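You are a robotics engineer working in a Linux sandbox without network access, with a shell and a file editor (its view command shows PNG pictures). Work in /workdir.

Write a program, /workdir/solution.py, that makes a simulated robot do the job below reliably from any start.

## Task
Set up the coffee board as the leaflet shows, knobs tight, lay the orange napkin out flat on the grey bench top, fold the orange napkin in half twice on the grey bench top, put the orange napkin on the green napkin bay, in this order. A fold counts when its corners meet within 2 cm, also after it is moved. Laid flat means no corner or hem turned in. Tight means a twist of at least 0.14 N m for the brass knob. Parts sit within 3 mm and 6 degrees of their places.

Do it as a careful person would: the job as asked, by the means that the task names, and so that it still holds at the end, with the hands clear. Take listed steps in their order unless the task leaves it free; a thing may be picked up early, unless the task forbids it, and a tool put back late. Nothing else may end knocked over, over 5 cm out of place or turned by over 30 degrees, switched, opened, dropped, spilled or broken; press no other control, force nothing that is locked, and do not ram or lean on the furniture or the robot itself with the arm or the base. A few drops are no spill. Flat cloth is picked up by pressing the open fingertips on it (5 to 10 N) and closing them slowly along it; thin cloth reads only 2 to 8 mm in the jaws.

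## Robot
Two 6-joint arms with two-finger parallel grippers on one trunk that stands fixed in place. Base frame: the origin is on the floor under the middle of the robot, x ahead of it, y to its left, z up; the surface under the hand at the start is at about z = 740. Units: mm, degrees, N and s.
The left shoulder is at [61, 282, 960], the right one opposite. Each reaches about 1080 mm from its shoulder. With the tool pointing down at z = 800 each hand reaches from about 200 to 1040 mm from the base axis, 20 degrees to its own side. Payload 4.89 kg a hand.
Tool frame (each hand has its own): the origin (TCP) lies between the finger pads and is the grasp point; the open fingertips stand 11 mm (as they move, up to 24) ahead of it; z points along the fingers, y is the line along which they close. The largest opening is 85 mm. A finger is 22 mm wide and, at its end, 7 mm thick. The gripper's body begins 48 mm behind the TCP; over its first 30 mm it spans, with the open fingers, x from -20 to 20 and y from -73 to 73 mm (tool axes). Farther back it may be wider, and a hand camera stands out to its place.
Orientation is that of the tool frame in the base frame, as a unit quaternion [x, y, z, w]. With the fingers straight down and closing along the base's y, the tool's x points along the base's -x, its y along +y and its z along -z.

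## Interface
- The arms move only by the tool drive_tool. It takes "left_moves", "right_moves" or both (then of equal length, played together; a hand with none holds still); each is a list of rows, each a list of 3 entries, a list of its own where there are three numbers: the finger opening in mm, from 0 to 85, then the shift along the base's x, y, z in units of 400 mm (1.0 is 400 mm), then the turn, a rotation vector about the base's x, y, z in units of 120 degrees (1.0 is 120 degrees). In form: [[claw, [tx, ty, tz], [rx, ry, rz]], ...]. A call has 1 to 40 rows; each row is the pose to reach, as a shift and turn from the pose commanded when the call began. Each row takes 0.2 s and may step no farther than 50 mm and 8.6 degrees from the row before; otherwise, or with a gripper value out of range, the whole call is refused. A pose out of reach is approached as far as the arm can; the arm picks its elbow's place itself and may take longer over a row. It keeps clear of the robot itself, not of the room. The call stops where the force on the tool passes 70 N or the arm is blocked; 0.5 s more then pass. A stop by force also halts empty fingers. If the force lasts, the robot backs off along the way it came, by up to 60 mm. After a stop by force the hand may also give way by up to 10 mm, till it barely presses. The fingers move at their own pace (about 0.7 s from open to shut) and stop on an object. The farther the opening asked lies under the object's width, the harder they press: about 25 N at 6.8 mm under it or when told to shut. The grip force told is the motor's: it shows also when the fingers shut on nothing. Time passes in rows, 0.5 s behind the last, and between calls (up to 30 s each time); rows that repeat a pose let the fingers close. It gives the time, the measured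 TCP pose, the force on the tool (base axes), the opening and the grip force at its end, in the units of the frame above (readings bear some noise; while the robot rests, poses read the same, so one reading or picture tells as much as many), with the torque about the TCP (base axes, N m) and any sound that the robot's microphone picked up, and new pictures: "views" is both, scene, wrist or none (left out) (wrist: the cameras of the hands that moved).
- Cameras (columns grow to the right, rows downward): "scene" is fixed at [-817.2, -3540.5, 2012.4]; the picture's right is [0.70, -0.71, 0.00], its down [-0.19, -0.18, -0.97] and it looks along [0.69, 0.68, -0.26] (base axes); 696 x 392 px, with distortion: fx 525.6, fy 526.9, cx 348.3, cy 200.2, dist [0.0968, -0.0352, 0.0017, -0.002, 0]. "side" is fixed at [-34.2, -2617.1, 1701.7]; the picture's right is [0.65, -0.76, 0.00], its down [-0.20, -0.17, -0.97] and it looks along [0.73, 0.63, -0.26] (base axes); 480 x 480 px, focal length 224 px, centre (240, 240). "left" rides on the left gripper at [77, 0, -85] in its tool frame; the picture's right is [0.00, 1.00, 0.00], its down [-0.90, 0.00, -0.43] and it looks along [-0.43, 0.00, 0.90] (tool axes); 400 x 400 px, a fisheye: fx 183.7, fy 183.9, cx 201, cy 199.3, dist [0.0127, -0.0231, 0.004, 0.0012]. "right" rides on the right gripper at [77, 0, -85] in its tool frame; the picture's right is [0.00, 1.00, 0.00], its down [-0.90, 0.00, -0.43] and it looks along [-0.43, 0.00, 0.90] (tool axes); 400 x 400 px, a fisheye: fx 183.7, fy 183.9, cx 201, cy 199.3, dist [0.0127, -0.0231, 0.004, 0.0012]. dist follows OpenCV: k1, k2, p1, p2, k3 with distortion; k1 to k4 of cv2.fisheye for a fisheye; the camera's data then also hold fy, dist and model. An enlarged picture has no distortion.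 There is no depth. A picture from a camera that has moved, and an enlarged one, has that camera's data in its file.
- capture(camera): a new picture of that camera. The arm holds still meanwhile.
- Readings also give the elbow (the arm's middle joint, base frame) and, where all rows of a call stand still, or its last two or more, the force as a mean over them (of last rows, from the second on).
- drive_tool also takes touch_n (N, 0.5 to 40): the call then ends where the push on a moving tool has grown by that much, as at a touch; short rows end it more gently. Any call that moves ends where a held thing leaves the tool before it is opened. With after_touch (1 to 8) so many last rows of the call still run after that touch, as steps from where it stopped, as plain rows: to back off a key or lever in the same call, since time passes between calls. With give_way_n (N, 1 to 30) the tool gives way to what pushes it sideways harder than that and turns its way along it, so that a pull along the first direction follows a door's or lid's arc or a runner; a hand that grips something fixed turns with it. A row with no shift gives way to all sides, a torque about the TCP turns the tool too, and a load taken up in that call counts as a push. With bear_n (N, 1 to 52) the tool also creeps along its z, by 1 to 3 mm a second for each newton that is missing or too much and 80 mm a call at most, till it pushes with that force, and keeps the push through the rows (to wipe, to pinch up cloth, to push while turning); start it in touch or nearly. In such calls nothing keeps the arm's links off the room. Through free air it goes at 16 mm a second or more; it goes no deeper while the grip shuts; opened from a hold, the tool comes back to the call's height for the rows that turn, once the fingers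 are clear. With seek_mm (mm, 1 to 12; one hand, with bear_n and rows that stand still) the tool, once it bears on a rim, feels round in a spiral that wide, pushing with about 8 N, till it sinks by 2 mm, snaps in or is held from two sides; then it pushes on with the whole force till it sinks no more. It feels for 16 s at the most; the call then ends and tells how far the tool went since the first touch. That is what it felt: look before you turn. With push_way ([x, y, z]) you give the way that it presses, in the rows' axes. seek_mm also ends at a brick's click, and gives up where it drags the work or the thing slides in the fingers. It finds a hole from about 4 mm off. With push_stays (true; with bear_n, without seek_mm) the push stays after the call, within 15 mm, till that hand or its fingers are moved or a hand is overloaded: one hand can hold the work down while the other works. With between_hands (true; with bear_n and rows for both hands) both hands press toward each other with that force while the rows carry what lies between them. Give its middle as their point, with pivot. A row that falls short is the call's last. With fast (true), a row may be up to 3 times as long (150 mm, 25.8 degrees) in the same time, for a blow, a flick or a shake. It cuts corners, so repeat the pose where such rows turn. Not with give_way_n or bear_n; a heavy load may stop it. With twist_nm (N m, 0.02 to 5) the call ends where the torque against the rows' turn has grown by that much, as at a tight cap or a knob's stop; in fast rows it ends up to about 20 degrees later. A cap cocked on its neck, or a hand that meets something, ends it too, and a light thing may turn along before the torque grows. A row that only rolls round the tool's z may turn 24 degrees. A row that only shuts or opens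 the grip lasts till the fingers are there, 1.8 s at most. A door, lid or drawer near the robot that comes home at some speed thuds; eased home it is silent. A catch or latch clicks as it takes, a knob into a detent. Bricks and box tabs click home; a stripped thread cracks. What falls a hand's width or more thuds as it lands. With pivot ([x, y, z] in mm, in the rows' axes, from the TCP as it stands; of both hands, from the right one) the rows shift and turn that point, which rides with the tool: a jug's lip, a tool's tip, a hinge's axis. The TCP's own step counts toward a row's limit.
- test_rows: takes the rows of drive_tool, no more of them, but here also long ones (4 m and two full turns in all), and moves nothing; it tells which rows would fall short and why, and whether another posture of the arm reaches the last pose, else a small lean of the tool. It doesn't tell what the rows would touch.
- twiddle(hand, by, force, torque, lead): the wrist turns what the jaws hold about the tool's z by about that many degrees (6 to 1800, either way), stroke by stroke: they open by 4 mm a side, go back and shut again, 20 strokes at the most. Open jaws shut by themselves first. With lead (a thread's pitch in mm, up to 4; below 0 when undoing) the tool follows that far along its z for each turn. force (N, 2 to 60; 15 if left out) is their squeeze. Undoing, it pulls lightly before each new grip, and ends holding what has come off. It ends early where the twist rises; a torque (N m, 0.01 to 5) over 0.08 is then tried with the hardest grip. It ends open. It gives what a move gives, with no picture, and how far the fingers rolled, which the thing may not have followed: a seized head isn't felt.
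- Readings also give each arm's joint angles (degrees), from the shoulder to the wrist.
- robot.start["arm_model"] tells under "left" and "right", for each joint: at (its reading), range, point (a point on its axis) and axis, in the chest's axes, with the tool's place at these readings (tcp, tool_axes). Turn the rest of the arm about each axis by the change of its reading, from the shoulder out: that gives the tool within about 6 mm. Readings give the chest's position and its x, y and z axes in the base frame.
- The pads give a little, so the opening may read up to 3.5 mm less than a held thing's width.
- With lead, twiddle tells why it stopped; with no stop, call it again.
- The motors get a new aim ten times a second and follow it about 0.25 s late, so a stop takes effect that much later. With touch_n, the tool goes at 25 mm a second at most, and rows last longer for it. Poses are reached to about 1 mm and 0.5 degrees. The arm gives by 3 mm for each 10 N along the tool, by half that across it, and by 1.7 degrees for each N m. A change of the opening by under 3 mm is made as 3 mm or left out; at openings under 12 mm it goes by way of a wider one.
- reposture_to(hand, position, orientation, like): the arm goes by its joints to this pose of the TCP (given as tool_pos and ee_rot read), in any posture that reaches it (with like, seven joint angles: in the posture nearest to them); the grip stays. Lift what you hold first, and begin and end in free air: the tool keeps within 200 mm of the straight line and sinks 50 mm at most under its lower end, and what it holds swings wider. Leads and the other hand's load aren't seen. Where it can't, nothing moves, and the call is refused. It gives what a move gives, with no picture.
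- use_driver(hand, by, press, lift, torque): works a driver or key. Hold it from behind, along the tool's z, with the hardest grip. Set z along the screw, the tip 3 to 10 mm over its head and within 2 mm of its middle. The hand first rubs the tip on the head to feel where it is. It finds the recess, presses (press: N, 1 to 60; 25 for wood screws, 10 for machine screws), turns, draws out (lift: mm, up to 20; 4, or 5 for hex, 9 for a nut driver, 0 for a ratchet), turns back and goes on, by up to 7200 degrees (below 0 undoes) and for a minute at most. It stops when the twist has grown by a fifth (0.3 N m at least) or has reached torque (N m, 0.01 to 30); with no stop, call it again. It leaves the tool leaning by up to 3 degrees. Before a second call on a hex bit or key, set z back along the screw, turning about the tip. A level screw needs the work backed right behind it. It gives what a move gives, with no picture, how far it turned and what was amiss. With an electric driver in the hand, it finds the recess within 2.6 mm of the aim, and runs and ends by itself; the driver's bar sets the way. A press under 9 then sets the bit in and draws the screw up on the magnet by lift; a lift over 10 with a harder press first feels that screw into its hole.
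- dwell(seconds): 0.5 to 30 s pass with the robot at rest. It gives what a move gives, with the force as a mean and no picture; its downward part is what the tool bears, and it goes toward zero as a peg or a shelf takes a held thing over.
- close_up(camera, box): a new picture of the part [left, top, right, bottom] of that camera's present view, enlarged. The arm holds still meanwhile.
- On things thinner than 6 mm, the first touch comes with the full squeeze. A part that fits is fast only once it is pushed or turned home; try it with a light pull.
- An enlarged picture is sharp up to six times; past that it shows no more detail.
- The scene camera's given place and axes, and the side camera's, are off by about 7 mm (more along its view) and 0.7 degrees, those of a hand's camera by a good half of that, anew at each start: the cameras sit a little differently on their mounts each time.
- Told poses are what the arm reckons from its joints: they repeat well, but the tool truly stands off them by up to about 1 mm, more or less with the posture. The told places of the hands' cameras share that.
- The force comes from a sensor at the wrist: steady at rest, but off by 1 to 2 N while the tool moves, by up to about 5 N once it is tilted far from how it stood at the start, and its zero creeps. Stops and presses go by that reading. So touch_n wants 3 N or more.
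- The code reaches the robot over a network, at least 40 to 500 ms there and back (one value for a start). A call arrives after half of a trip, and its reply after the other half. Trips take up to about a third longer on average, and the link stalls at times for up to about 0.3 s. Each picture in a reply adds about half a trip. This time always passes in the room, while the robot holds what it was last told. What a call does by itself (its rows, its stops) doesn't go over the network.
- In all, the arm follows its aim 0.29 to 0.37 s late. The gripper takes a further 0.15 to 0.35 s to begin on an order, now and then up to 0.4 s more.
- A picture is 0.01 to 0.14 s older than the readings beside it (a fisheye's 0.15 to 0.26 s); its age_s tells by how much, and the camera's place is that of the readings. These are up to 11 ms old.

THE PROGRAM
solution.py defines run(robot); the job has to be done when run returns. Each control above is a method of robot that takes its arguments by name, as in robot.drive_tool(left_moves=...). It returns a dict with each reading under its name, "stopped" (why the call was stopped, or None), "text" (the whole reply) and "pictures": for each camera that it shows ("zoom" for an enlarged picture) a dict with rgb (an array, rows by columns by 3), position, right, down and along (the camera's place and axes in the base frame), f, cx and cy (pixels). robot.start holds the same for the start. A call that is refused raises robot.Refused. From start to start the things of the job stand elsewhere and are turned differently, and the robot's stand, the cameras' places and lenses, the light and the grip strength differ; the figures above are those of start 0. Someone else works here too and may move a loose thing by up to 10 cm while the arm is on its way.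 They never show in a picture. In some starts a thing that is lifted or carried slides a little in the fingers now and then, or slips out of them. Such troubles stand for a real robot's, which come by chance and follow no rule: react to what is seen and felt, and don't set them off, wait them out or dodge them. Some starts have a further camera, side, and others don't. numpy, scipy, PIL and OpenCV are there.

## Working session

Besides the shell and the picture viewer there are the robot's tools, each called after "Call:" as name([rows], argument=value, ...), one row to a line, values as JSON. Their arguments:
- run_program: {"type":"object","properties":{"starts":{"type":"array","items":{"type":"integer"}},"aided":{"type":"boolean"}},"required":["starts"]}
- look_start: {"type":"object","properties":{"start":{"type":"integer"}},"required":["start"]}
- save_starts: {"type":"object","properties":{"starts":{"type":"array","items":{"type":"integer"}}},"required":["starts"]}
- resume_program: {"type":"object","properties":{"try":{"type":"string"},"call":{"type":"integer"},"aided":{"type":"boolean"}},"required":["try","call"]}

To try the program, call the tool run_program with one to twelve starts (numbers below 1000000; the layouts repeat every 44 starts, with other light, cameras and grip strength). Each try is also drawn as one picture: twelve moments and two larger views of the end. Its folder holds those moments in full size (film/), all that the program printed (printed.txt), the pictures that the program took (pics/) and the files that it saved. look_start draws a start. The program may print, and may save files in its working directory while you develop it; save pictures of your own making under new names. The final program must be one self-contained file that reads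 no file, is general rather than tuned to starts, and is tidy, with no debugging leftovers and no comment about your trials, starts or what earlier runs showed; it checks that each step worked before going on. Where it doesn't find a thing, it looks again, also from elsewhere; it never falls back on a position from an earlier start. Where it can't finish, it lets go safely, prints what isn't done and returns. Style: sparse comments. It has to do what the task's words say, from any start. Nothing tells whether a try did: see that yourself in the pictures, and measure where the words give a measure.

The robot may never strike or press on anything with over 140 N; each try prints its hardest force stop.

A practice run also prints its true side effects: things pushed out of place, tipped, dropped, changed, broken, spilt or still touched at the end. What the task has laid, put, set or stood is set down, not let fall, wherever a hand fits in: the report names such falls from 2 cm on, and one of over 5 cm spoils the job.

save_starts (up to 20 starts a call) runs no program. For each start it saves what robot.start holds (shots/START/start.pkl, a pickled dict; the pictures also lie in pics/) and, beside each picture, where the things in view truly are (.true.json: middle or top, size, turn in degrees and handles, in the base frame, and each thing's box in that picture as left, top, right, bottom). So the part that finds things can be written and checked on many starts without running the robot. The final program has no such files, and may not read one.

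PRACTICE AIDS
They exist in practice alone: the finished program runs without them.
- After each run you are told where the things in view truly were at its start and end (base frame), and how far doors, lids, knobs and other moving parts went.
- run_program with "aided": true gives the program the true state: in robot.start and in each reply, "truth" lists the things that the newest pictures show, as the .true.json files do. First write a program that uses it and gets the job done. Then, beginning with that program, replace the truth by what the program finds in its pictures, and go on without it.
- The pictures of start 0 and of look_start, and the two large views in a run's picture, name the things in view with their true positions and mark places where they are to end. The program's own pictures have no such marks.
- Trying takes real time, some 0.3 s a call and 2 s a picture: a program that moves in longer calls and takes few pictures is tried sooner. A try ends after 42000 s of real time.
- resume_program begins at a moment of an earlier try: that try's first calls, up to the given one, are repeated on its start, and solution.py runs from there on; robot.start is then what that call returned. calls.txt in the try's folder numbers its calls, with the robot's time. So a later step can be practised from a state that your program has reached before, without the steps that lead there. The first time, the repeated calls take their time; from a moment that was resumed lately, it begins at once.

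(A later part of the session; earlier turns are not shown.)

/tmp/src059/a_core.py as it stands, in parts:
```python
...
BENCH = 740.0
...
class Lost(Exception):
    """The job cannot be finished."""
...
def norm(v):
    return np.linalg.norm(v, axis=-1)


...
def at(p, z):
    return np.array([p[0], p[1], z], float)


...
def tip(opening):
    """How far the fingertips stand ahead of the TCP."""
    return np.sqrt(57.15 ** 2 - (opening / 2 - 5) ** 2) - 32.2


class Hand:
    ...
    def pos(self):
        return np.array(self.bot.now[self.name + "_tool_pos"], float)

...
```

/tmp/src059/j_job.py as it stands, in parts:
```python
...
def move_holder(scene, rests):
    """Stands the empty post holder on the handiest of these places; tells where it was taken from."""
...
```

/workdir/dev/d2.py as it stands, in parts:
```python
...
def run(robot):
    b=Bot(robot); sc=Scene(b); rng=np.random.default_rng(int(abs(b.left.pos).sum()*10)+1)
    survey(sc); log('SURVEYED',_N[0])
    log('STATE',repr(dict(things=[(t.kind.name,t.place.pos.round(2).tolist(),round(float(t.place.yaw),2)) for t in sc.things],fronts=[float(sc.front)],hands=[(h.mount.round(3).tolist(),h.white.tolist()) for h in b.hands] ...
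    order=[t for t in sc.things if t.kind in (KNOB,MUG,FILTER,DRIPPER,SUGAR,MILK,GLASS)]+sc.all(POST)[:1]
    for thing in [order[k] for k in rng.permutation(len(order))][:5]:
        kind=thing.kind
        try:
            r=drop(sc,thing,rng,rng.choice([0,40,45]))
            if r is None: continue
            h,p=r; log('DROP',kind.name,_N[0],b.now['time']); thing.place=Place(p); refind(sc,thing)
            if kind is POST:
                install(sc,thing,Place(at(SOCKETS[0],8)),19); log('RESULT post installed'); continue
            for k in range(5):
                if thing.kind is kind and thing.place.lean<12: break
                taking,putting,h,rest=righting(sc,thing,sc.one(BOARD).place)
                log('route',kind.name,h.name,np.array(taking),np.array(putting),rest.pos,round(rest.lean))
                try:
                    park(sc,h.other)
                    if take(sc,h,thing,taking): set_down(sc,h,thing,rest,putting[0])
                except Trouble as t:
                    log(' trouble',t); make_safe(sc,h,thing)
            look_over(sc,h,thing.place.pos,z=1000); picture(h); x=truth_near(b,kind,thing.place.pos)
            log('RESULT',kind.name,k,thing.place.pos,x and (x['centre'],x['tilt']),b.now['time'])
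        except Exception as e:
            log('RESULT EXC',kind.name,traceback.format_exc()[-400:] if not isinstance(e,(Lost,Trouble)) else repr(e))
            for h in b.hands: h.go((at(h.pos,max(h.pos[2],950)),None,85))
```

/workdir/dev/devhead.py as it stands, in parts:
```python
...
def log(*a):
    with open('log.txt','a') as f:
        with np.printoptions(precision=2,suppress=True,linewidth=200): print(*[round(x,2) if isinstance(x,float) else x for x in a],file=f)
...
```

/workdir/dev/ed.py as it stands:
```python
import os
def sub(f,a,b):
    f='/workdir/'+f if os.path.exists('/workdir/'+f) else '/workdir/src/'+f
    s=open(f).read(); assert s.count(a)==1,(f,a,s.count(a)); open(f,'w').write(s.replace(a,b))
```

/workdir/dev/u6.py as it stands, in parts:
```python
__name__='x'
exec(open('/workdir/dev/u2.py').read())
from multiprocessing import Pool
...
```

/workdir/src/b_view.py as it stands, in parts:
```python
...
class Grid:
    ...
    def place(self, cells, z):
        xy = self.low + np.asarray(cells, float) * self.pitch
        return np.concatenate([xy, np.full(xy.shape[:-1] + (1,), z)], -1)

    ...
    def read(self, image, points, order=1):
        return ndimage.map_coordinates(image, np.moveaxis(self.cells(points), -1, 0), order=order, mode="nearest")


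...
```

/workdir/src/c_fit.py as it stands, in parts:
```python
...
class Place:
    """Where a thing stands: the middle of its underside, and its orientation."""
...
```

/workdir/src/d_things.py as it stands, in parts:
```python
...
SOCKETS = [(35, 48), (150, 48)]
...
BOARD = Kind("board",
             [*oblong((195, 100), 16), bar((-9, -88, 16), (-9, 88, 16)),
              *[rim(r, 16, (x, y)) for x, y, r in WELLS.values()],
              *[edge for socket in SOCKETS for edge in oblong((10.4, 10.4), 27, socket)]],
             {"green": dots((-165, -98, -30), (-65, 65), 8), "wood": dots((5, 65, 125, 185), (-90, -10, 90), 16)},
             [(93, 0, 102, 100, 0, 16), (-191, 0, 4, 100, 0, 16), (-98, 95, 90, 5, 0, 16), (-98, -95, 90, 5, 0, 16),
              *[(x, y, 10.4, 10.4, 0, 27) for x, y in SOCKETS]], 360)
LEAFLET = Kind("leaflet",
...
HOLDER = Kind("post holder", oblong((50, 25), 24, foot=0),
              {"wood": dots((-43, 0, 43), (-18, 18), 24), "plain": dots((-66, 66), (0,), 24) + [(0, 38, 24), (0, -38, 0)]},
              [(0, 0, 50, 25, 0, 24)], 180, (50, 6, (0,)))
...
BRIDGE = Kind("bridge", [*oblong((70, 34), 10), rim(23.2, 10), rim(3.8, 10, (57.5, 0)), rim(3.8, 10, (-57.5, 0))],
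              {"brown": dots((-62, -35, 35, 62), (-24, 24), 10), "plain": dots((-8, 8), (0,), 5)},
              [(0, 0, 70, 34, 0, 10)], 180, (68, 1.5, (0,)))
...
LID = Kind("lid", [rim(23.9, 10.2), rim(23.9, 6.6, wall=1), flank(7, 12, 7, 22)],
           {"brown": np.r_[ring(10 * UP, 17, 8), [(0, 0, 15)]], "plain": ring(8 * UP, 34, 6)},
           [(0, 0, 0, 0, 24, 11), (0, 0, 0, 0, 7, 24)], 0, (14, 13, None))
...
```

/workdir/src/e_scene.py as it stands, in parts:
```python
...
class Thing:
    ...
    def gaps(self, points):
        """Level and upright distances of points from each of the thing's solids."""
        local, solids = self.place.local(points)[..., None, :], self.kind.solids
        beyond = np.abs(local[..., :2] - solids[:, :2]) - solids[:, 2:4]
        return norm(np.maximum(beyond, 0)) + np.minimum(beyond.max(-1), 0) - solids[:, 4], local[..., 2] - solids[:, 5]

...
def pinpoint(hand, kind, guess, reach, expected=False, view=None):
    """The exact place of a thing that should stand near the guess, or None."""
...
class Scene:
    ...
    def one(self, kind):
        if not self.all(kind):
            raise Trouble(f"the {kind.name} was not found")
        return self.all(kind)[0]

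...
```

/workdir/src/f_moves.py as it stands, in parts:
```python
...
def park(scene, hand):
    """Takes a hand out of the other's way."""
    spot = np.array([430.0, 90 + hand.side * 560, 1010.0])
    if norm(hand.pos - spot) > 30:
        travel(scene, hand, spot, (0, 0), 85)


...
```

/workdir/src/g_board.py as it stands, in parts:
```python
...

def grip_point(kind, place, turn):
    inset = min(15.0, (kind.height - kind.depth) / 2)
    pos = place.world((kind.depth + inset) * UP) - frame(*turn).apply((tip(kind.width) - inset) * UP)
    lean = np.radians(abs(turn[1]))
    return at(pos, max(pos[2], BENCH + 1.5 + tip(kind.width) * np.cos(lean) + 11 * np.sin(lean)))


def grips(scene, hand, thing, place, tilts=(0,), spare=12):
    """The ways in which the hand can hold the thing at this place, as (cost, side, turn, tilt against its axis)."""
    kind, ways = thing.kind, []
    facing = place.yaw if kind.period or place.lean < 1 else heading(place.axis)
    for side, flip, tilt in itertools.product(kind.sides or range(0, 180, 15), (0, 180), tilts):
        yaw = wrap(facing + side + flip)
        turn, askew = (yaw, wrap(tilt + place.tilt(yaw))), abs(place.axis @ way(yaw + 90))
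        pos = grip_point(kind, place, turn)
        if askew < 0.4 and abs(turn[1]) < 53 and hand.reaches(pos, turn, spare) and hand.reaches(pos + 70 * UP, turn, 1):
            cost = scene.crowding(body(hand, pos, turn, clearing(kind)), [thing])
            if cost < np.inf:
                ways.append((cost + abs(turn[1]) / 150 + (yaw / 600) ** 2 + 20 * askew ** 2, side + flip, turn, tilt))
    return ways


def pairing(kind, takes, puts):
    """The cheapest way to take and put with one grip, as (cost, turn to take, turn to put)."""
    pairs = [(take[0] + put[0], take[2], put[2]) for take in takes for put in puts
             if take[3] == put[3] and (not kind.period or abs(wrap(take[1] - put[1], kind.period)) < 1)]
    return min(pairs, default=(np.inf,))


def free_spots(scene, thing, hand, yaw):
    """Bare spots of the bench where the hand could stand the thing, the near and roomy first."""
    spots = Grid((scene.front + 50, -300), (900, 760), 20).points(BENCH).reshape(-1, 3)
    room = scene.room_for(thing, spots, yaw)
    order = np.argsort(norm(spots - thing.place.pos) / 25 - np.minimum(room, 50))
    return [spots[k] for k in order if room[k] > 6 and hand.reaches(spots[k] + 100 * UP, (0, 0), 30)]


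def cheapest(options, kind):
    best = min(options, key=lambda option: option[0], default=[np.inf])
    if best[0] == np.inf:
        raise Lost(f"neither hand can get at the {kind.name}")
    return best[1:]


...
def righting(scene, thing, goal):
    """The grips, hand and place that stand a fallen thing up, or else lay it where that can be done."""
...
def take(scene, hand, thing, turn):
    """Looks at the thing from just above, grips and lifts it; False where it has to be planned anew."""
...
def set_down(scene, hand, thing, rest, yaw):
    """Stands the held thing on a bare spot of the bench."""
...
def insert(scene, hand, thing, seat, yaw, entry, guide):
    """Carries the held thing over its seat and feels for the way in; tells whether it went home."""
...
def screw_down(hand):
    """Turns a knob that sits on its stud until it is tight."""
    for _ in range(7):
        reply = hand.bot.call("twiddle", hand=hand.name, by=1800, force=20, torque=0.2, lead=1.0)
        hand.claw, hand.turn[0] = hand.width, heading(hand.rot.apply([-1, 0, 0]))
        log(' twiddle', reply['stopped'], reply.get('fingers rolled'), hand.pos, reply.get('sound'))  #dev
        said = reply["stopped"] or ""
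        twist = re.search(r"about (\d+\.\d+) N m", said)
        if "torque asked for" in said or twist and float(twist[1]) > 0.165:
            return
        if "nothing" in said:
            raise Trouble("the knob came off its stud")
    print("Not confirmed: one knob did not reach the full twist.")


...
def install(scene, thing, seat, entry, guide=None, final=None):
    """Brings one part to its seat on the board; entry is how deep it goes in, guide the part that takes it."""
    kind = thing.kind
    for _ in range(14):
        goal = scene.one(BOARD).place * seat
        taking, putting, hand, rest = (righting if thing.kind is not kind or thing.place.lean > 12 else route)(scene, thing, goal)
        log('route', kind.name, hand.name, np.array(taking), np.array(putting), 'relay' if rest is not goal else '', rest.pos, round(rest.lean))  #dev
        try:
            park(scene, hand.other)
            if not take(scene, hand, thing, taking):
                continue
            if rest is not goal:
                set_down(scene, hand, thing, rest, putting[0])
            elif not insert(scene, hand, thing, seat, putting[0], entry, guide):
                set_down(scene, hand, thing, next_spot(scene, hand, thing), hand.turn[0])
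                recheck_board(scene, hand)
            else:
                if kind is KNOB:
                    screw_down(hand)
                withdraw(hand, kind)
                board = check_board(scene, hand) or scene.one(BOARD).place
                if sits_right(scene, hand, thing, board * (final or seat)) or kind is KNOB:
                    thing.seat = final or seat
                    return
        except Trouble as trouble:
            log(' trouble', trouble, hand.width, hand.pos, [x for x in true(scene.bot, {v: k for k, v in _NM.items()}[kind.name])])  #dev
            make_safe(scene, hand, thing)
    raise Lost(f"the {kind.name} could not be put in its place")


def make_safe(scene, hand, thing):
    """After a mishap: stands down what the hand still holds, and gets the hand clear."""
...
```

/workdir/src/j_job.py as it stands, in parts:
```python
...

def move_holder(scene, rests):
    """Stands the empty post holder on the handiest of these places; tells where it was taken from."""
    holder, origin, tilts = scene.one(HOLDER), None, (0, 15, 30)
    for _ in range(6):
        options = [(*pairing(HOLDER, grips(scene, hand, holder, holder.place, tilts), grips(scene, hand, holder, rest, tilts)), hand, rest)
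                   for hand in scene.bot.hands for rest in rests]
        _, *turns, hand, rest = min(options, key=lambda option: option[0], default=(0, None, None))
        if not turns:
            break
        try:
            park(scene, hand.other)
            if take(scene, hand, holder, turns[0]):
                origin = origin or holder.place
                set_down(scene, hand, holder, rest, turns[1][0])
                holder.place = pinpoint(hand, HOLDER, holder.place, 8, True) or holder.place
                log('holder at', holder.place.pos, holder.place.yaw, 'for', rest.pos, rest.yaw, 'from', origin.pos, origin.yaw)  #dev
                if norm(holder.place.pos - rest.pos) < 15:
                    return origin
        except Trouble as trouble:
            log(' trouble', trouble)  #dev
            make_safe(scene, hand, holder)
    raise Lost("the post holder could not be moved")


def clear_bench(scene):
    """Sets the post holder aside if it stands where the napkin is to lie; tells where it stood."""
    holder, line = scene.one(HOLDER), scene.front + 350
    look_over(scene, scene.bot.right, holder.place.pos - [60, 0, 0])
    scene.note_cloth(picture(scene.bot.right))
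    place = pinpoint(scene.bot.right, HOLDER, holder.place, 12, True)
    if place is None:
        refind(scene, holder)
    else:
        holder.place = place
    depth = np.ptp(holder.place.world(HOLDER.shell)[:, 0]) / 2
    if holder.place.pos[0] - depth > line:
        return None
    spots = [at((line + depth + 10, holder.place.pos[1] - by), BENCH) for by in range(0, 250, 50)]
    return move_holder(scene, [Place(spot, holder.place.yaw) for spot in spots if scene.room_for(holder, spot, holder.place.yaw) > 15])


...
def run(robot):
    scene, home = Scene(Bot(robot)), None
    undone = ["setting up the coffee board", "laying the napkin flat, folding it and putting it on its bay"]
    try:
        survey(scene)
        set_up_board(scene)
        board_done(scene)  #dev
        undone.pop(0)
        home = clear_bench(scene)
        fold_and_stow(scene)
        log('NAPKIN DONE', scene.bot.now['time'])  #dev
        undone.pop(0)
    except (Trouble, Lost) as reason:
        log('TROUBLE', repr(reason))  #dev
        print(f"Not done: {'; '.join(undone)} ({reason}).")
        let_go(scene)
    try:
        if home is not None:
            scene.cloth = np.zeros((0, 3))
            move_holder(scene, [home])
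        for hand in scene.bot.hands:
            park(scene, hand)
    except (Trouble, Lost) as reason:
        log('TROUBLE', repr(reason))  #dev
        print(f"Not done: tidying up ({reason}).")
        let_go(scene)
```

```bash
cd /workdir && cat src/i_napkin.py
```

```text
# ---------------------------------------------------------------- laying the napkin flat

def workplace(scene):
    """The middle of the bare bench beside the board, where both hands reach."""
    return np.array([scene.front + 165, scene.one(BOARD).place.pos[1] - 390, BENCH])


def nip(sheet, index, other, hand):
    """Point and yaw for a pinch with one finger on this tip of the outline and one as near as may be on the hem."""
    line = sheet.outline
    inward = unit(sum(unit(line[(index + by) % len(line)] - line[index]) for by in (-12, -7, 7, 12)))
    outer = line[index] + 11 * inward
    turns = np.arange(-75, 76, 5.0)
    bearings = heading(line[other] - line[index]) + turns
    firm = np.min([sheet.depth(outer + by * way(bearings)) for by in (25, 47)], 0)
    cramped = np.maximum(84 + 23.5 * np.cos(np.radians(turns)) - norm(line[other] - line[index]) / 2, 0)
    bearing = bearings[(np.minimum(firm, 9) - np.abs(turns) / 12 - cramped / 2).argmax()]
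    return outer + 23.5 * way(bearing), wrap(bearing + 90 * hand.side)


def choose_hem(sheet, tried, chance):
    """The two tips of the outline that most likely end one hem, the left one first."""
    line, (index, angles), options = sheet.outline, sheet.tips(), []
    for (a, angle_a), (b, angle_b) in itertools.permutations(zip(index, angles), 2):
        steps, chord = (b - a) % len(line), norm(line[a] - line[b])
        length = norm(np.diff(line[np.linspace(a, a + steps, 9).astype(int) % len(line)], axis=0)).sum()
        between = angles[((index - a) % len(line) > 0) & ((index - a) % len(line) < steps)]
        cost = (max(angle_a - 95, 0) + max(angle_b - 95, 0)) / 25 + np.maximum(135 - between, 0).sum() / 30
        cost += max(length - 285, 0) / 25 + max(255 - length, 0) / 60 + (length - chord) / 50
        cost += 1.5 * all(norm(tried - line[k]).min() < 55 for k in (a, b)) + max(205 - chord, 0) / 12
        cost += np.interp(sheet.share, (0.4, 0.8), (0.2, 4)) * (abs(line[a, 1] - line[b, 1]) < 0.43 * chord)
        options.append((cost + chance.uniform(0, 0.4), *sorted((a, b), key=lambda k: -line[k, 1])))
    if not options:
        raise Trouble("the napkin shows no corners")
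    log('  hem', [(round(float(c), 1), line[a, :2].astype(int).tolist(), line[b, :2].astype(int).tolist()) for c, a, b in sorted(options)[:2]])  #dev
    return min(options)[1:]


def roomy(scene, pins, opening):
    """Whether both hands can stand upright on these points together."""
    poses = {hand: (fingertips(point, 4), (yaw, 0)) for hand, (point, yaw) in pins.items()}
    return hands_apart(poses, opening) > 0 and all(
        hand.reaches(pos + 60 * UP, turn) and pos[0] > scene.front + 14 and scene.crowding(body(hand, pos, turn, opening)) < 0.9
        for hand, (pos, turn) in poses.items())


def farthest(scene, ys, height):
    """How far ahead both hands can hold the napkin at this height."""
    x = scene.front + 295
    while not all(hand.reaches(fingertips((x, y), height), (0, 0)) for hand, y in zip(scene.bot.hands, ys)) and x > 600:
        x -= 5
    return x


def lay_out(scene, sheet, tried, chance):
    """Lifts the napkin by two of its tips, draws it tight and lays it down trailing; tells where the tips now lie."""
    bot, front = scene.bot, scene.front
    ends = choose_hem(sheet, tried, chance)
    nips = {hand: nip(sheet, end, other, hand) for hand, end, other in zip(bot.hands, ends, ends[::-1])}
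    left, right = sheet.outline[list(ends)]
    facing = heading(left - right) - 90
    ahead = (sheet.middle - left) @ way(facing) > 0
    sketch(scene, sheet, 'round', [point for point, _ in nips.values()])  #dev
    if abs(facing) > 65 or not roomy(scene, nips, 40):
        goal = workplace(scene)
        squared = {hand: (goal + spin(-facing).apply(point - sheet.middle), yaw - facing) for hand, (point, yaw) in nips.items()}
        if norm(goal - sheet.middle) < 120 and not roomy(scene, squared, 44):
            hand = bot.hands[sheet.angles(24)[list(ends)].argmin()]
            pinch(scene, {hand: nips[hand]}, 40)
            put_down(scene)
            return np.zeros((1, 3))
        slide(scene, sheet, sheet.middle, goal, -facing)
        return goal + spin(-facing).apply(tried - sheet.middle)
    pinch(scene, nips, 40)
    for hand in [hand for hand in bot.hands if not has_cloth(hand)]:
        point, yaw = nips[hand]
        point = point + 8 * unit(sheet.middle - point)
        if hands_apart({hand: (fingertips(point), (yaw, 0)), hand.other: (hand.other.pos, hand.other.turn)}, 28) > 0:
            pinch(scene, {hand: (point, yaw)}, 56)
    check_cloth(bot.hands)
    held(scene, 'pinched')  #dev
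    middle, left_y = (bot.left.pos + bot.right.pos) / 2, workplace(scene)[1] + 100
    apart = norm((bot.left.pos - bot.right.pos)[:2])
    y = left_y - max(apart / 2, 130)
    carry(bot, [(min(middle[0], front + 200), min(middle[1], y), 150), (front + 150, y, 310)])
    apart += tauten(bot, 360 - apart)
    check_cloth(bot.hands)
    y, ys = left_y - apart / 2, (left_y, left_y - apart)
    if ahead:
        x = farthest(scene, ys, 255)
        carry(bot, [(x - 30, y, 300), (x, y, 255), (x, y, 255), (front + 40, y, 3)], step=25)
    else:
        x = farthest(scene, ys, 3)
        carry(bot, [(front - 40, y, 310), (front - 40, y, 130), (front + 50, y, 50), (x - 50, y, 20), (x, y, 3)], step=30)
    held(scene, 'laid')  #dev
    claws = [0] * 3 + [12] * 2 + list(range(16, 41, 4)) + [40] * 2
    bear({hand: [(claw, way(hand.turn[0] + 90 * hand.side) * claw / 2, 0) for claw in claws] for hand in bot.hands}, 4)
    lift_off(bot.hands)
    scene.napkin = at((workplace(scene)[0], y), BENCH)
    return np.array([at(hand.pos + [0, 15 * hand.side, 0], BENCH) for hand in bot.hands])


def stretch(scene, sheet, corners, turn=False):
    """Draws a diagonal out, which takes out ripples and skew; if asked, then turns the napkin clockwise by a quarter."""
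    pairs = corners[[0, 2]], corners[[1, 3]]
    ends = np.array([at(end, BENCH) for end in (pairs[0] if turn else min(pairs, key=lambda pair: norm(pair[0] - pair[1])))])
    middle, points = ends.mean(0), ends + 22 * unit(sheet.middle - ends)
    gain = unit(ends - ends[::-1]) * np.clip((SIDE * 2 ** 0.5 - norm(ends[0] - ends[1])) / 2, 4, 28)
    angle, shift = (-90 - sheet.place.yaw, workplace(scene) - [0, 15, 0] - middle) if turn else (0.0, np.zeros(3))
    steps = [(s, 0.0) for s in ramp(norm(gain[0]) / 4)[:-2]] + [(1.0, s) for s in ramp(24)[3:] if turn or s == 1]
    paths = [[middle + s * shift + spin(s * angle).apply(point + drawn * own - middle) for drawn, s in steps]
             for point, own in zip(points, gain)]
    turns = [s * angle for _, s in steps]
    if abs(sheet.place.yaw) < 25 and all(roomy(scene, {hand: (path[k], turns[k] - angle / 2) for hand, path in zip(scene.bot.hands, paths)}, 16)
                                         for k in range(0, len(steps), 4)):
        pull(scene, paths, turns)
        scene.napkin = middle + shift
        return True
    slide(scene, sheet, sheet.middle, workplace(scene) - [0, 15, 0], -sheet.place.yaw)
    return False


def look_on_bench(scene, reach=240):
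    """Looks at the napkin, after drawing it back if it hangs over the bench's edge."""
    for _ in range(4):
        sheet = look(scene, reach)
        if not sheet.overhangs:
            break
        slide(scene, sheet, sheet.middle, sheet.middle + [65, 0, 0])
    return sheet


def faults(sheet, corners):
    """By how many mm the hems and corners, and the diagonals, fall short of a flat napkin's."""
    sides, diagonals = norm((corners - np.roll(corners, 1, 0))[:, :2]), norm((corners[:2] - corners[2:])[:, :2])
    log('   est', sides.round(), diagonals.round(), sheet.chamfers().round())  #dev
    return max(260 - sides.min(), sheet.chamfers().max() - 7.5, 200 * (0.95 - sheet.share)), 368 - diagonals.min()


def flatten(scene):
    """Lays the napkin out until it shows four corners, then stretches it and wipes out one hem after another."""
    tried, chance = np.zeros((1, 3)), np.random.default_rng(int(scene.bot.now["time"]))
    touches, stalls, turned = 0, 0, False
    for attempt in range(70):
        try:
            sheet = look_on_bench(scene)
            side, angle = sheet.squareness()
            sketch(scene, sheet, 'look')  #dev
            if sheet.share > 0.68 and side > 190 and angle < 150:
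                corners = sheet.corners()
                tucked, skewed = np.array(faults(sheet, corners)) > max(attempt - 32, 0) / 4
                if not tucked and not skewed:
                    return
                if touches < 12 and (touches or sheet.share > 0.84 or stalls > 1):
                    if turned and tucked and abs(sheet.place.yaw) < 15:
                        wipe_hem(scene, sheet)
                        turned = False
                    else:
                        turned = stretch(scene, sheet, corners, tucked and touches > 0)
                    touches, tried = touches + 1, np.zeros((1, 3))
                    continue
                stalls += 1
            touches, turned, tried = 0, False, lay_out(scene, sheet, tried, chance)
        except Trouble as trouble:
            log(' trouble', trouble)  #dev
            put_down(scene)
    raise Lost("the napkin would not lie flat")


def put_down(scene):
    """Lays whatever of the napkin one hand still holds out lengthwise, and gets the hands clear."""
    holding = [hand for hand in scene.bot.hands if has_cloth(hand)][-1:]
    for hand in [hand for hand in scene.bot.hands if hand not in holding]:
        hand.go((None, None, max(hand.claw, 30)), (None,), (None,), (None,))
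        below = hand.pos[0] < scene.front + 20 and hand.pos[2] < BENCH + 60
        back = hand.pos + ([-15, 60 * hand.side, 0] if below else [0, 25 * hand.side, 0] - hand.rot.apply(50 * UP))
        hand.go((back,), (at(back, max(back[2], 900)),), (at(back, max(back[2], 960)), (0, 0, 0)), step=25)
    for hand in holding:
        scene.napkin = workplace(scene)
        hand.go((at(hand.pos, max(hand.pos[2], 900)), (0, 0, 0)))
        hand.go((within_reach(hand, fingertips(hand.pos, 400), (0, 0)),))
        park(scene, hand.other)
        hand.go(*[(within_reach(hand, fingertips(scene.napkin + [x, y * hand.side, 0], height), (0, 0)),)
                  for x, y, height in ((-115, -150, 400), (-115, -150, 345), (110, 100, 12))],
                (None, None, 30), (None,), (None,), (None,), step=35)
        hand.go((hand.pos + 100 * UP,), step=20)


# ---------------------------------------------------------------- folding and stowing it

def folding_line(scene):
    """The y at which the napkin can be folded without the left arm coming near the coffee things."""
    left, board = scene.bot.left, scene.one(BOARD).place.pos[1]
    for y in np.arange(board - 480, board - 601, -10):
        pos, turn, _ = sidelong(left, (scene.front + 185, y + 110), 17, 1)
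        if min(arm_room(scene, left, pos - frame(*turn).apply(back * UP), turn) for back in (0, 50)) > 8:
            break
    return y


def has_folds(sheet, count):
    """Whether the outline is that of a napkin neatly folded so many times."""
    sizes = np.sort(sheet.size) - [(SIDE, SIDE), (SIDE / 2, SIDE), (SIDE / 2, SIDE / 2)][count]
    return (np.abs(sizes) < 18).all() and sheet.share * SIDE ** 2 > 0.84 * sheet.size.prod()


def offer(scene, sheet, folds, hems, y):
    """Turns the loose corners the given way and slides the near ones over the bench's edge; tells where all four lie."""
    for attempt in range(5):
        scene.hems = hems + sheet.place.yaw + 90 * round((scene.hems - hems - sheet.place.yaw) / 90) if folds else sheet.place.yaw
        turn = wrap(hems - scene.hems)
        depth = sheet.size[round((turn + sheet.place.yaw) / 90) % 2]
        goal = at((scene.front + 28 + depth / 2, y), BENCH)
        if abs(turn) < 3 + attempt and (np.abs(goal - sheet.place.pos) < (30, 15, 1)).all():
            break
        slide(scene, sheet, sheet.place.pos, goal, turn)
        sheet = look_on_bench(scene, (240, 200, 160)[folds])
        sketch(scene, sheet, 'lined')  #dev
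        if not has_folds(sheet, folds):
            raise Trouble("the napkin lost its shape on the way")
    corners = sheet.corners()
    shift = [scene.front - 18 - corners[[0] if folds == 2 else [0, 3], 0].mean(), 0, 0]
    slide(scene, sheet, sheet.place.pos, sheet.place.pos + shift, -np.clip(sheet.place.yaw, -4, 4))
    corners = sheet.place.pos + shift + spin(-np.clip(sheet.place.yaw, -4, 4)).apply(corners - sheet.place.pos)
    judge(scene, 'edge', corners)  #dev
    return corners


def far_corners(scene, expected):
    """Where the far corners lie, as seen by the hands that hold the near ones."""
    area = np.concatenate([ring(corner, 70, 8) for corner in expected])
    sheet = Sheet(scene, [close_up(hand, area) for hand in scene.bot.hands], expected.mean(0), 230)
    corners = np.array([sheet.corner(guess, outward) for guess, outward in zip(expected, unit(QUARTERS[1:3]))])
    sketch(scene, sheet, 'far', corners)  #dev
    judge(scene, 'expected', expected)  #dev
    judge(scene, 'far', corners)  #dev
    return corners


def fold(scene, sheet, folds):
    """Takes the near corners by their faces and turns them over onto the far ones."""
    hands = scene.bot.hands
    corners = offer(scene, sheet, folds, 90 * folds, folding_line(scene) + 64 * folds)
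    near, far = corners[[0, 3]], corners[[1, 2]]
    tips = np.array(list(scoop(scene, dict(zip(hands, near)), 26 - 2 * folds).values()))
    held(scene, 'scooped')  #dev
    beyond = (near - tips) * [-1, 1, 0] + [4 + 3 * folds, -6 * folds, 0]
    tips[:, 1] -= np.array([1.5, -1.5]) * (1 + folds)

    def swing(spots, stops, step=25):
        move({hand: [sidelong(hand, spot + [x, 0, 0], height, flip) for x, height, flip in stops] + [(None,)]
              for hand, spot in zip(hands, spots)}, step=step)
        check_cloth(hands)

    def landing(far):
        spots = far - beyond
        spots[:, 1] -= np.array([0.5, -0.5]) * max((spots - tips)[0, 1] - (spots - tips)[1, 1] - 4, 0)
        return spots * [1, 1, 0]

    swing(tips, [(0, 40, 0.08), (2, 90, 0.25), (2, 130, 0.44)])
    far = np.array([at(corner, BENCH) for corner in far]) - [58 + 18 * folds, 0, 0]
    swing(landing(far), [(-95, 118, 0.61), (-65, 100, 0.72)], 16)
    far = far_corners(scene, far)
    spots = landing(far)
    swing(spots, [(-45, 82, 0.78), (-12, 40, 0.94), (-3, 24, 1), (0, 17, 1)], 16)
    held(scene, 'placed')  #dev
    move({hand: [sidelong(hand, spot, 17, 1, 18)] * 4 for hand, spot in zip(hands, spots)})
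    draw_back(hands)
    scene.napkin, scene.hems = at(far.mean(0) - [65, 0, 0], BENCH), 45.0 * folds
    held(scene, 'free')  #dev


def hanging(point, rise, reach=168.0):
    """The stop that holds the folded napkin's diagonal at this rise over the point that its closed corner lies on."""
    diagonal = way(-45)
    rot = Rot.from_rotvec(np.cross(UP, diagonal) * np.interp(rise, (5, 90), (45, 88)), degrees=True) * frame(-76, 90, -90)
    fingers = rot.apply(UP)
    turn = (heading(fingers), np.degrees(np.arccos(-fingers[2])))
    roll = heading((frame(*turn).inv() * rot).apply([1, 0, 0]))
    pad = point + reach * (UP * np.sin(np.radians(rise)) - diagonal * np.cos(np.radians(rise))) + 14 * way(-135)
    return pad - tip(0) * fingers, (*turn, wrap(roll + 90) - 90)


def stow(scene, sheet):
    """Carries the folded napkin by its four loose corners and lays it in the bay."""
    hand, board = scene.bot.left, scene.one(BOARD)
    corners = offer(scene, sheet, 2, 135, workplace(scene)[1])
    length = norm((corners[0] - corners[2])[:2])
    scoop(scene, {hand: corners[0]}, 28)
    held(scene, 'scooped')  #dev
    start, reach = at(corners[0] + length * way(-45), BENCH), length - 24
    end = board.place.world(BAY) + length / 2 * way(-45) + [10, -12, 0]
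    over = at((scene.front + 70, end[1]), BENCH + 90)
    move({hand: [hanging(start, rise, reach) for rise in (10, 25, 45, 65, 80)] + [hanging(start + 80 * UP, 80, reach)]}, step=22)
    check_cloth([hand])
    held(scene, 'hanging')  #dev
    move({hand: [hanging(point, 80, reach) for point in (over, end + 80 * UP, end + 20 * UP)] + [(None,)] * 3}, step=35)
    check_cloth([hand])
    move({hand: [hanging(end + drag * way(-45), rise, reach) for rise, drag in ((72, 12), (55, 12), (38, 9), (20, 5), (5, 0))]
          + [(None,)]}, step=14)
    held(scene, 'placed')  #dev
    move({hand: [(hand.pos + 7 * UP, None, 20)] + [(None,)] * 3})
    draw_back([hand])
    held(scene, 'free')  #dev


def look_in_bay(scene):
    hand, board = scene.bot.left, scene.one(BOARD)
    look_over(scene, hand, board.place.world(BAY), z=1000)
    sheet = Sheet(scene, [close_up(hand, ring(board.place.world(BAY), 135))], board.place.world(BAY), 140, board)
    sketch(scene, sheet, 'bay')  #dev
    log('  bay', board.place.local(sheet.place.pos) - BAY, sheet.overhangs)  #dev
    return sheet


def press_corners(scene, sheet):
    """Presses the loose corners down, which curl up where the pads held them."""
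    hand, outward = scene.bot.left, way(135 + sheet.place.yaw)
    touch_down(scene, {hand: (sheet.outline[(sheet.outline @ outward).argmax()] - 22 * outward, -45)}, 16, level=12)
    bear({hand: [(16, np.zeros(3), 0)] * 4}, 5)
    lift_off([hand])
    held(scene, 'pressed')  #dev


def lies_in_bay(scene, sheet):
    return has_folds(sheet, 2) and norm((scene.one(BOARD).place.local(sheet.place.pos) - BAY)[:2]) < 22


def fetch_back(scene, sheet):
    """Takes a napkin that lies badly in the bay back to the bench."""
    hand, bay = scene.bot.left, scene.one(BOARD).place.world(BAY)
    spots = sheet.grid.points(BENCH)[sheet.mask]
    spot = spots[(np.minimum(sheet.depth(spots), 32) - norm(spots - bay - [0, 30, 0]) / 4).argmax()]
    pinch(scene, {hand: (spot, 0)}, 56, 16)
    put_down(scene)


def fold_and_stow(scene):
    """Each step begins with a look; a napkin that has lost its shape is laid flat anew."""
    scene.napkin, folds = scene.cloth.mean(0) if len(scene.cloth) else workplace(scene), None
    for _ in range(18):
        try:
            if folds == 3:
                folds, sheet = None, look_in_bay(scene)
                if lies_in_bay(scene, sheet):
                    press_corners(scene, sheet)
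                    sheet = look_in_bay(scene)
                if lies_in_bay(scene, sheet):
                    return
                fetch_back(scene, sheet)
            if folds is None:
                flatten(scene)
                log('FLAT', scene.bot.now['time'])  #dev
                folds = 0
            sheet = look_on_bench(scene, (240, 200, 160)[folds])
            sketch(scene, sheet, f'folds {folds}')  #dev
            if not has_folds(sheet, folds):
                folds = None
                continue
            if folds == 2:
                stow(scene, sheet)
            else:
                fold(scene, sheet, folds)
            folds += 1
        except Trouble as trouble:
            log(' trouble', trouble)  #dev
            put_down(scene)
    raise Lost("the napkin could not be folded neatly")
```

```bash
cd /workdir && cat runs/05[589]_*/log.txt | grep '^ in ' | sort | uniq -c | sort -k3,3 -k1,1nr | awk '{$1=$1};1' | tr '\n' ';'; echo; for d in runs/059_start{22,23,24,25,27,30,38,48,77}; do echo $d; grep -A14 '^route lid' $d/log.txt | grep -E 'held|down|guide' | head -4 | cut -c1-170; done
```

```text
23 in bridge 0 (0, 0, 0);22 in dripper 0 (0, 0, 0);21 in filter 0 (0, 0, 0);19 in glass 0 (0, 0, 0);1 in glass 1 (0, 0, 0);44 in knob 0 (0, 0, 0);1 in knob 1 (0, 0, 0);13 in lid 0 (0, 0, 0);3 in lid 0 (1, 0, 0);2 in lid 0 (-1, 0, 0);1 in lid 0 (-1, -1, 0);1 in lid 1 (0, 0, 0);19 in milk pot 0 (0, 0, 0);1 in milk pot 1 (0, 0, 0);24 in mug 0 (0, 0, 0);24 in post 0 (0, 0, 0);14 in post 0 (-1, 0, 0);4 in post 1 (0, 0, 0);3 in post 0 (-2, 0, 0);2 in post 0 (-1, -1, 0);1 in post 0 (0, -1, 0);18 in sugar pot 0 (0, 0, 0);2 in sugar pot 1 (0, 0, 0);
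runs/059_start22
 trouble a move was stopped: stopped in row 9 (left hand): the held thing left the tool; the commanded pose is now the measured one 5.2 [617.9 407.2 855.3] [{'name': 'sug
 held lid 13.7 change [ 0.04 -0.37 -1.01] [-1.27 -0.34  0.  ] 0.86 [err [0.6, -0.0, -0.3] yaw -61.8 truetilt 0]
 guide [0.19 0.71 0.  ] 0.65
 held lid 13.7 change [ 0.13 -0.1  -0.66] [-0.53 -0.1   0.  ] 0.83 [err [1.2, 0.1, 0.6] yaw -61.8 truetilt 1]
runs/059_start23
 held lid 13.6 change [-0.06 -0.58 -1.23] [-1.79 -0.54  0.  ] 0.93 [err [-0.4, -0.3, -1.1] yaw -40.9 truetilt 0]
 guide [-0.3   0.72  0.  ] 0.63
 held lid 13.6 change [ 0.11 -1.11 -1.09] [-3.52 -1.07  0.01] 0.77 [err [-0.1, -0.4, -1.1] yaw -40.9 truetilt 0]
 down lid [ 0.58 -0.44 -1.77] [ 0.  -0.3  0.8] [err [-0.1, -0.4, -1.1] yaw -40.9 truetilt 0]
runs/059_start24
 held lid 13.6 change [-0.09 -0.4  -0.12] [-1.24 -0.28  0.  ] 0.83 [err [-0.1, 0.1, 0.5] yaw 9.7 truetilt 0]
 guide [0.06 0.   0.  ] 0.63
 held lid 13.6 change [ 0.1  -0.37 -0.46] [-1.52 -0.4   0.  ] 0.86 [err [0.1, -0.2, -0.4] yaw 10.2 truetilt 0]
 down lid [ 0.12 -0.15 -1.05] [ 0.2 -0.1  0.9] [err [0.1, -0.2, -0.4] yaw 10.2 truetilt 0]
runs/059_start25
 held lid 13.6 change [-0.27 -0.02  1.24] [ 0.33  0.13 -0.  ] 0.82 [err [-0.7, 0.4, 1.3] yaw 58.4 truetilt 0]
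 guide [-0.87  0.55  0.  ] 0.68
 held lid 13.6 change [-0.4  -0.28  1.12] [-0.39 -0.07  0.  ] 0.71 [err [-0.4, 0.8, 1.9] yaw 58.9 truetilt 1]
 down lid [-0.23 -0.45  6.22] [0.1 0.1 1.8] [err [-0.4, 0.8, 1.9] yaw 58.9 truetilt 1]
runs/059_start27
 held lid 13.7 change [-0.12 -0.57  0.47] [-1.57 -0.36  0.01] 0.86 [err [-0.6, -0.9, 0.3] yaw -46.6 truetilt 0]
 guide [-0.12  0.72  0.  ] 0.77
 held lid 13.7 change [-0.23 -0.49  0.99] [-1.11 -0.27 -0.  ] 0.81 [err [-1.0, -0.1, 0.7] yaw -46.1 truetilt 0]
 down lid [-0.27  0.49  0.01] [ 0.7 -0.1  0.8] [err [-1.0, -0.1, 0.7] yaw -46.1 truetilt 0]
runs/059_start30
 held lid 13.7 change [ 0.2  -0.4  -1.65] [-1.72 -0.6  -0.  ] 0.91 [err [0.7, 0.3, -1.0] yaw 32.3 truetilt 0]
 guide [-0.2   0.08  0.  ] 0.76
 held lid 13.7 change [-0.34  0.56 -0.58] [ 1.77  0.62 -0.  ] 0.82 [err [-0.1, 1.6, 2.1] yaw 31.2 truetilt 6]
 down lid [-1.19  1.29  4.43] [0.5 0.7 0.4] [err [-0.1, 1.6, 2.1] yaw 31.2 truetilt 6]
runs/059_start38
 held lid 13.6 change [-0.02 -0.33  0.62] [-0.82 -0.21  0.01] 0.87 [err [0.2, -0.6, 0.1] yaw -82.1 truetilt 1]
 guide [-0.25  0.73  0.  ] 0.66
 held lid 13.6 change [-0.03 -0.17  1.06] [-0.34 -0.1   0.  ] 0.73 [err [-0.2, -0.1, 0.6] yaw -82.0 truetilt 0]
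 down lid [-0.19 -0.14 -0.13] [0.6 0.5 0.6] [err [-0.2, -0.1, 0.6] yaw -82.0 truetilt 0]
runs/059_start48
 held lid 13.5 change [-0.56 -0.14  0.99] [0.21 0.06 0.  ] 0.9 [err [-0.8, 0.1, 1.3] yaw 86.6 truetilt 0]
 guide [-0.4   0.43  0.  ] 0.66
 held lid 13.5 change [-0.72 -0.28  0.53] [-0.09 -0.01  0.  ] 0.88 [err [-1.0, -0.4, 1.0] yaw 86.6 truetilt 0]
 down lid [0.03 0.11 5.33] [0.4 0.1 0.4] [err [-1.0, -0.4, 1.0] yaw 86.6 truetilt 0]
runs/059_start77
 held lid 13.7 change [-0.07 -0.35 -0.67] [-1.09 -0.25  0.  ] 0.78 [err [-0.5, -0.7, -1.1] yaw -20.0 truetilt 0]
 guide [-0.26  0.4   0.  ] 0.61
 held lid 13.7 change [-0.08 -0.36 -0.07] [-1.14 -0.27 -0.  ] 0.73 [err [-0.4, -0.2, -0.2] yaw -20.0 truetilt 0]
 down lid [ 0.04 -0.63 -0.86] [0.  0.3 0.2] [err [-0.4, -0.2, -0.2] yaw -20.0 truetilt 0]
```

```bash
cd /workdir && cat > /tmp/e2.py <<'EOF'
import sys; sys.path.insert(0,'/workdir/dev')
from ed import sub
sub('d_things.py','''              *[(x, y, 10.4, 10.4, 0, 27) for x, y in SOCKETS]], 360)''','''              (-98, 0, 90, 90, 0, 8), *[(x, y, 10.4, 10.4, 0, 27) for x, y in SOCKETS]], 360)''')
sub('g_board.py','''def grip_point(kind, place, turn):
''','''def grip_point(scene, kind, place, turn):
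''')
sub('g_board.py','''    lean = np.radians(abs(turn[1]))
    return at(pos, max(pos[2], BENCH + 1.5 + tip(kind.width) * np.cos(lean) + 11 * np.sin(lean)))
''','''    lean, floor = np.radians(abs(turn[1])), BENCH + 1.5
    if place.lean > 12 and kind.width > 30 and lean < 0.1 and scene.one(BOARD).gaps(pos)[0].min() < kind.width / 2 + 22:
        floor = BENCH + 16.8  # it has rolled up to the board, and one finger must stay above that
    return at(pos, max(pos[2], floor + tip(kind.width) * np.cos(lean) + 11 * np.sin(lean)))
''')
s=open('/workdir/src/g_board.py').read().replace('= grip_point(kind,','= grip_point(scene, kind,'); open('/workdir/src/g_board.py','w').write(s)
sub('g_board.py','''                return True
    return False


def install(scene, thing, seat, entry, guide=None, final=None):
    """Brings one part to its seat on the board; entry is how deep it goes in, guide the part that takes it."""
    kind = thing.kind
    for _ in range(14):
        goal = scene.one(BOARD).place * seat
        taking, putting, hand, rest = (righting if thing.kind is not kind or thing.place.lean > 12 else route)(scene, thing, goal)
        log('route', kind.name, hand.name, np.array(taking), np.array(putting), 'relay' if rest is not goal else '', rest.pos, round(rest.lean))  #dev
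        try:
            park(scene, hand.other)
''','''                return True
            if place.lean > 7:
                break
    return False


def relocate(scene, thing, rests):
    """Stands a thing on the handiest of these places; tells where it was taken from."""
    kind, origin, tilts = thing.kind, None, (0, 15, 30)
    for _ in range(6):
        takes = {hand: grips(scene, hand, thing, thing.place, tilts) for hand in scene.bot.hands}
        plan = cheapest([(*pairing(kind, takes[hand], grips(scene, hand, thing, rest, tilts)), hand, rest)
                         for hand in scene.bot.hands for rest in rests])
        if plan is None:
            break
        taking, putting, hand, rest = plan
        try:
            park(scene, hand.other)
            if take(scene, hand, thing, taking):
                origin = origin or thing.place
                set_down(scene, hand, thing, rest, putting[0])
                thing.place = pinpoint(hand, kind, thing.place, 8, True) or thing.place
                log('relocated', kind.name, thing.place.pos, thing.place.yaw, 'for', rest.pos, rest.yaw, 'from', origin.pos, origin.yaw)  #dev
                if norm(thing.place.pos - rest.pos) < 15:
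                    return origin
        except Trouble as trouble:
            log(' trouble', trouble)  #dev
            make_safe(scene, hand, thing)
    raise Lost(f"the {kind.name} could not be moved")


def make_room(scene, thing):
    """Stands the nearest loose part farther off, so that the fingers can get at the thing."""
    hull = thing.kind.hull(thing.place)
    loose = [other for other in scene.things if other is not thing and other.seat is None
             and (other.kind.fallen or other.kind in (LID, BRIDGE)) and other.gaps(hull)[0].min() < 50]
    if not loose:
        raise Lost(f"neither hand can get at the {thing.kind.name}")
    other = min(loose, key=lambda other: other.gaps(hull)[0].min() - other.kind.height / 4)
    spots = free_spots(scene, other, scene.bot.hands[int(other.place.pos[1] < 60)], other.place.yaw)
    log('make room', other.kind.name)  #dev
    relocate(scene, other, [Place(spot, other.place.yaw) for spot in spots if norm(spot - hull).min() > 110][:12:3])


def install(scene, thing, seat, entry, guide=None, final=None):
    """Brings one part to its seat on the board; entry is how deep it goes in, guide the part that takes it."""
    kind, hand, upset = thing.kind.upright, scene.bot.left, False
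    for _ in range(14):
        try:
            if upset:
                make_safe(scene, hand, thing)
            goal, upset = scene.one(BOARD).place * seat, False
            plan = (righting if thing.kind is not kind or thing.place.lean > 12 else route)(scene, thing, goal)
            if plan is None:
                make_room(scene, thing)
                continue
            taking, putting, hand, rest = plan
            log('route', kind.name, hand.name, np.array(taking), np.array(putting), 'relay' if rest is not goal else '', rest.pos, round(rest.lean))  #dev
            park(scene, hand.other)
''')
sub('g_board.py','''  #dev
            make_safe(scene, hand, thing)
    raise Lost(f"the {kind.name} could not be put in its place")''','''  #dev
            upset = True
    raise Lost(f"the {kind.name} could not be put in its place")''')
sub('g_board.py','''def cheapest(options, kind):
    best = min(options, key=lambda option: option[0], default=[np.inf])
    if best[0] == np.inf:
        raise Lost(f"neither hand can get at the {kind.name}")
    return best[1:]
''','''def cheapest(options):
    best = min(options, key=lambda option: option[0], default=[np.inf])
    return best[1:] if best[0] < np.inf else None
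''')
s=open('/workdir/src/g_board.py').read().replace('cheapest(options, kind)','cheapest(options)'); open('/workdir/src/g_board.py','w').write(s)
s=open('/workdir/src/j_job.py').read()
a=s.index('def move_holder'); b=s.index('def clear_bench')
s=s[:a]+s[b:]
s=s.replace('move_holder(scene, [Place','relocate(scene, holder, [Place').replace('move_holder(scene, [home])','relocate(scene, scene.one(HOLDER), [home])')
open('/workdir/src/j_job.py','w').write(s)
s=open('/workdir/dev/d2.py').read()
s=s.replace('''                taking,putting,h,rest=righting(sc,thing,sc.one(BOARD).place)
''','''                plan=righting(sc,thing,sc.one(BOARD).place)
                if plan is None: make_room(sc,thing); continue
                taking,putting,h,rest=plan
''').replace('range(5):\n                if thing','range(7):\n                if thing')
open('/workdir/dev/d2.py','w').write(s)
EOF
python3 /tmp/e2.py && grep -n "grip_point" src/*.py dev/d2.py dev/naph.py | cut -c1-140; dev/mk.sh dev/d2.py
```

```text
src/g_board.py:16:def grip_point(scene, kind, place, turn):
src/g_board.py:32:        pos = grip_point(scene, kind, place, turn)
src/g_board.py:112:    pos, rise = grip_point(scene, kind, thing.place, turn), kind.height - kind.depth + 32
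src/g_board.py:124:    pos = grip_point(scene, kind, place, turn)
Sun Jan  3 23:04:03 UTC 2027
```

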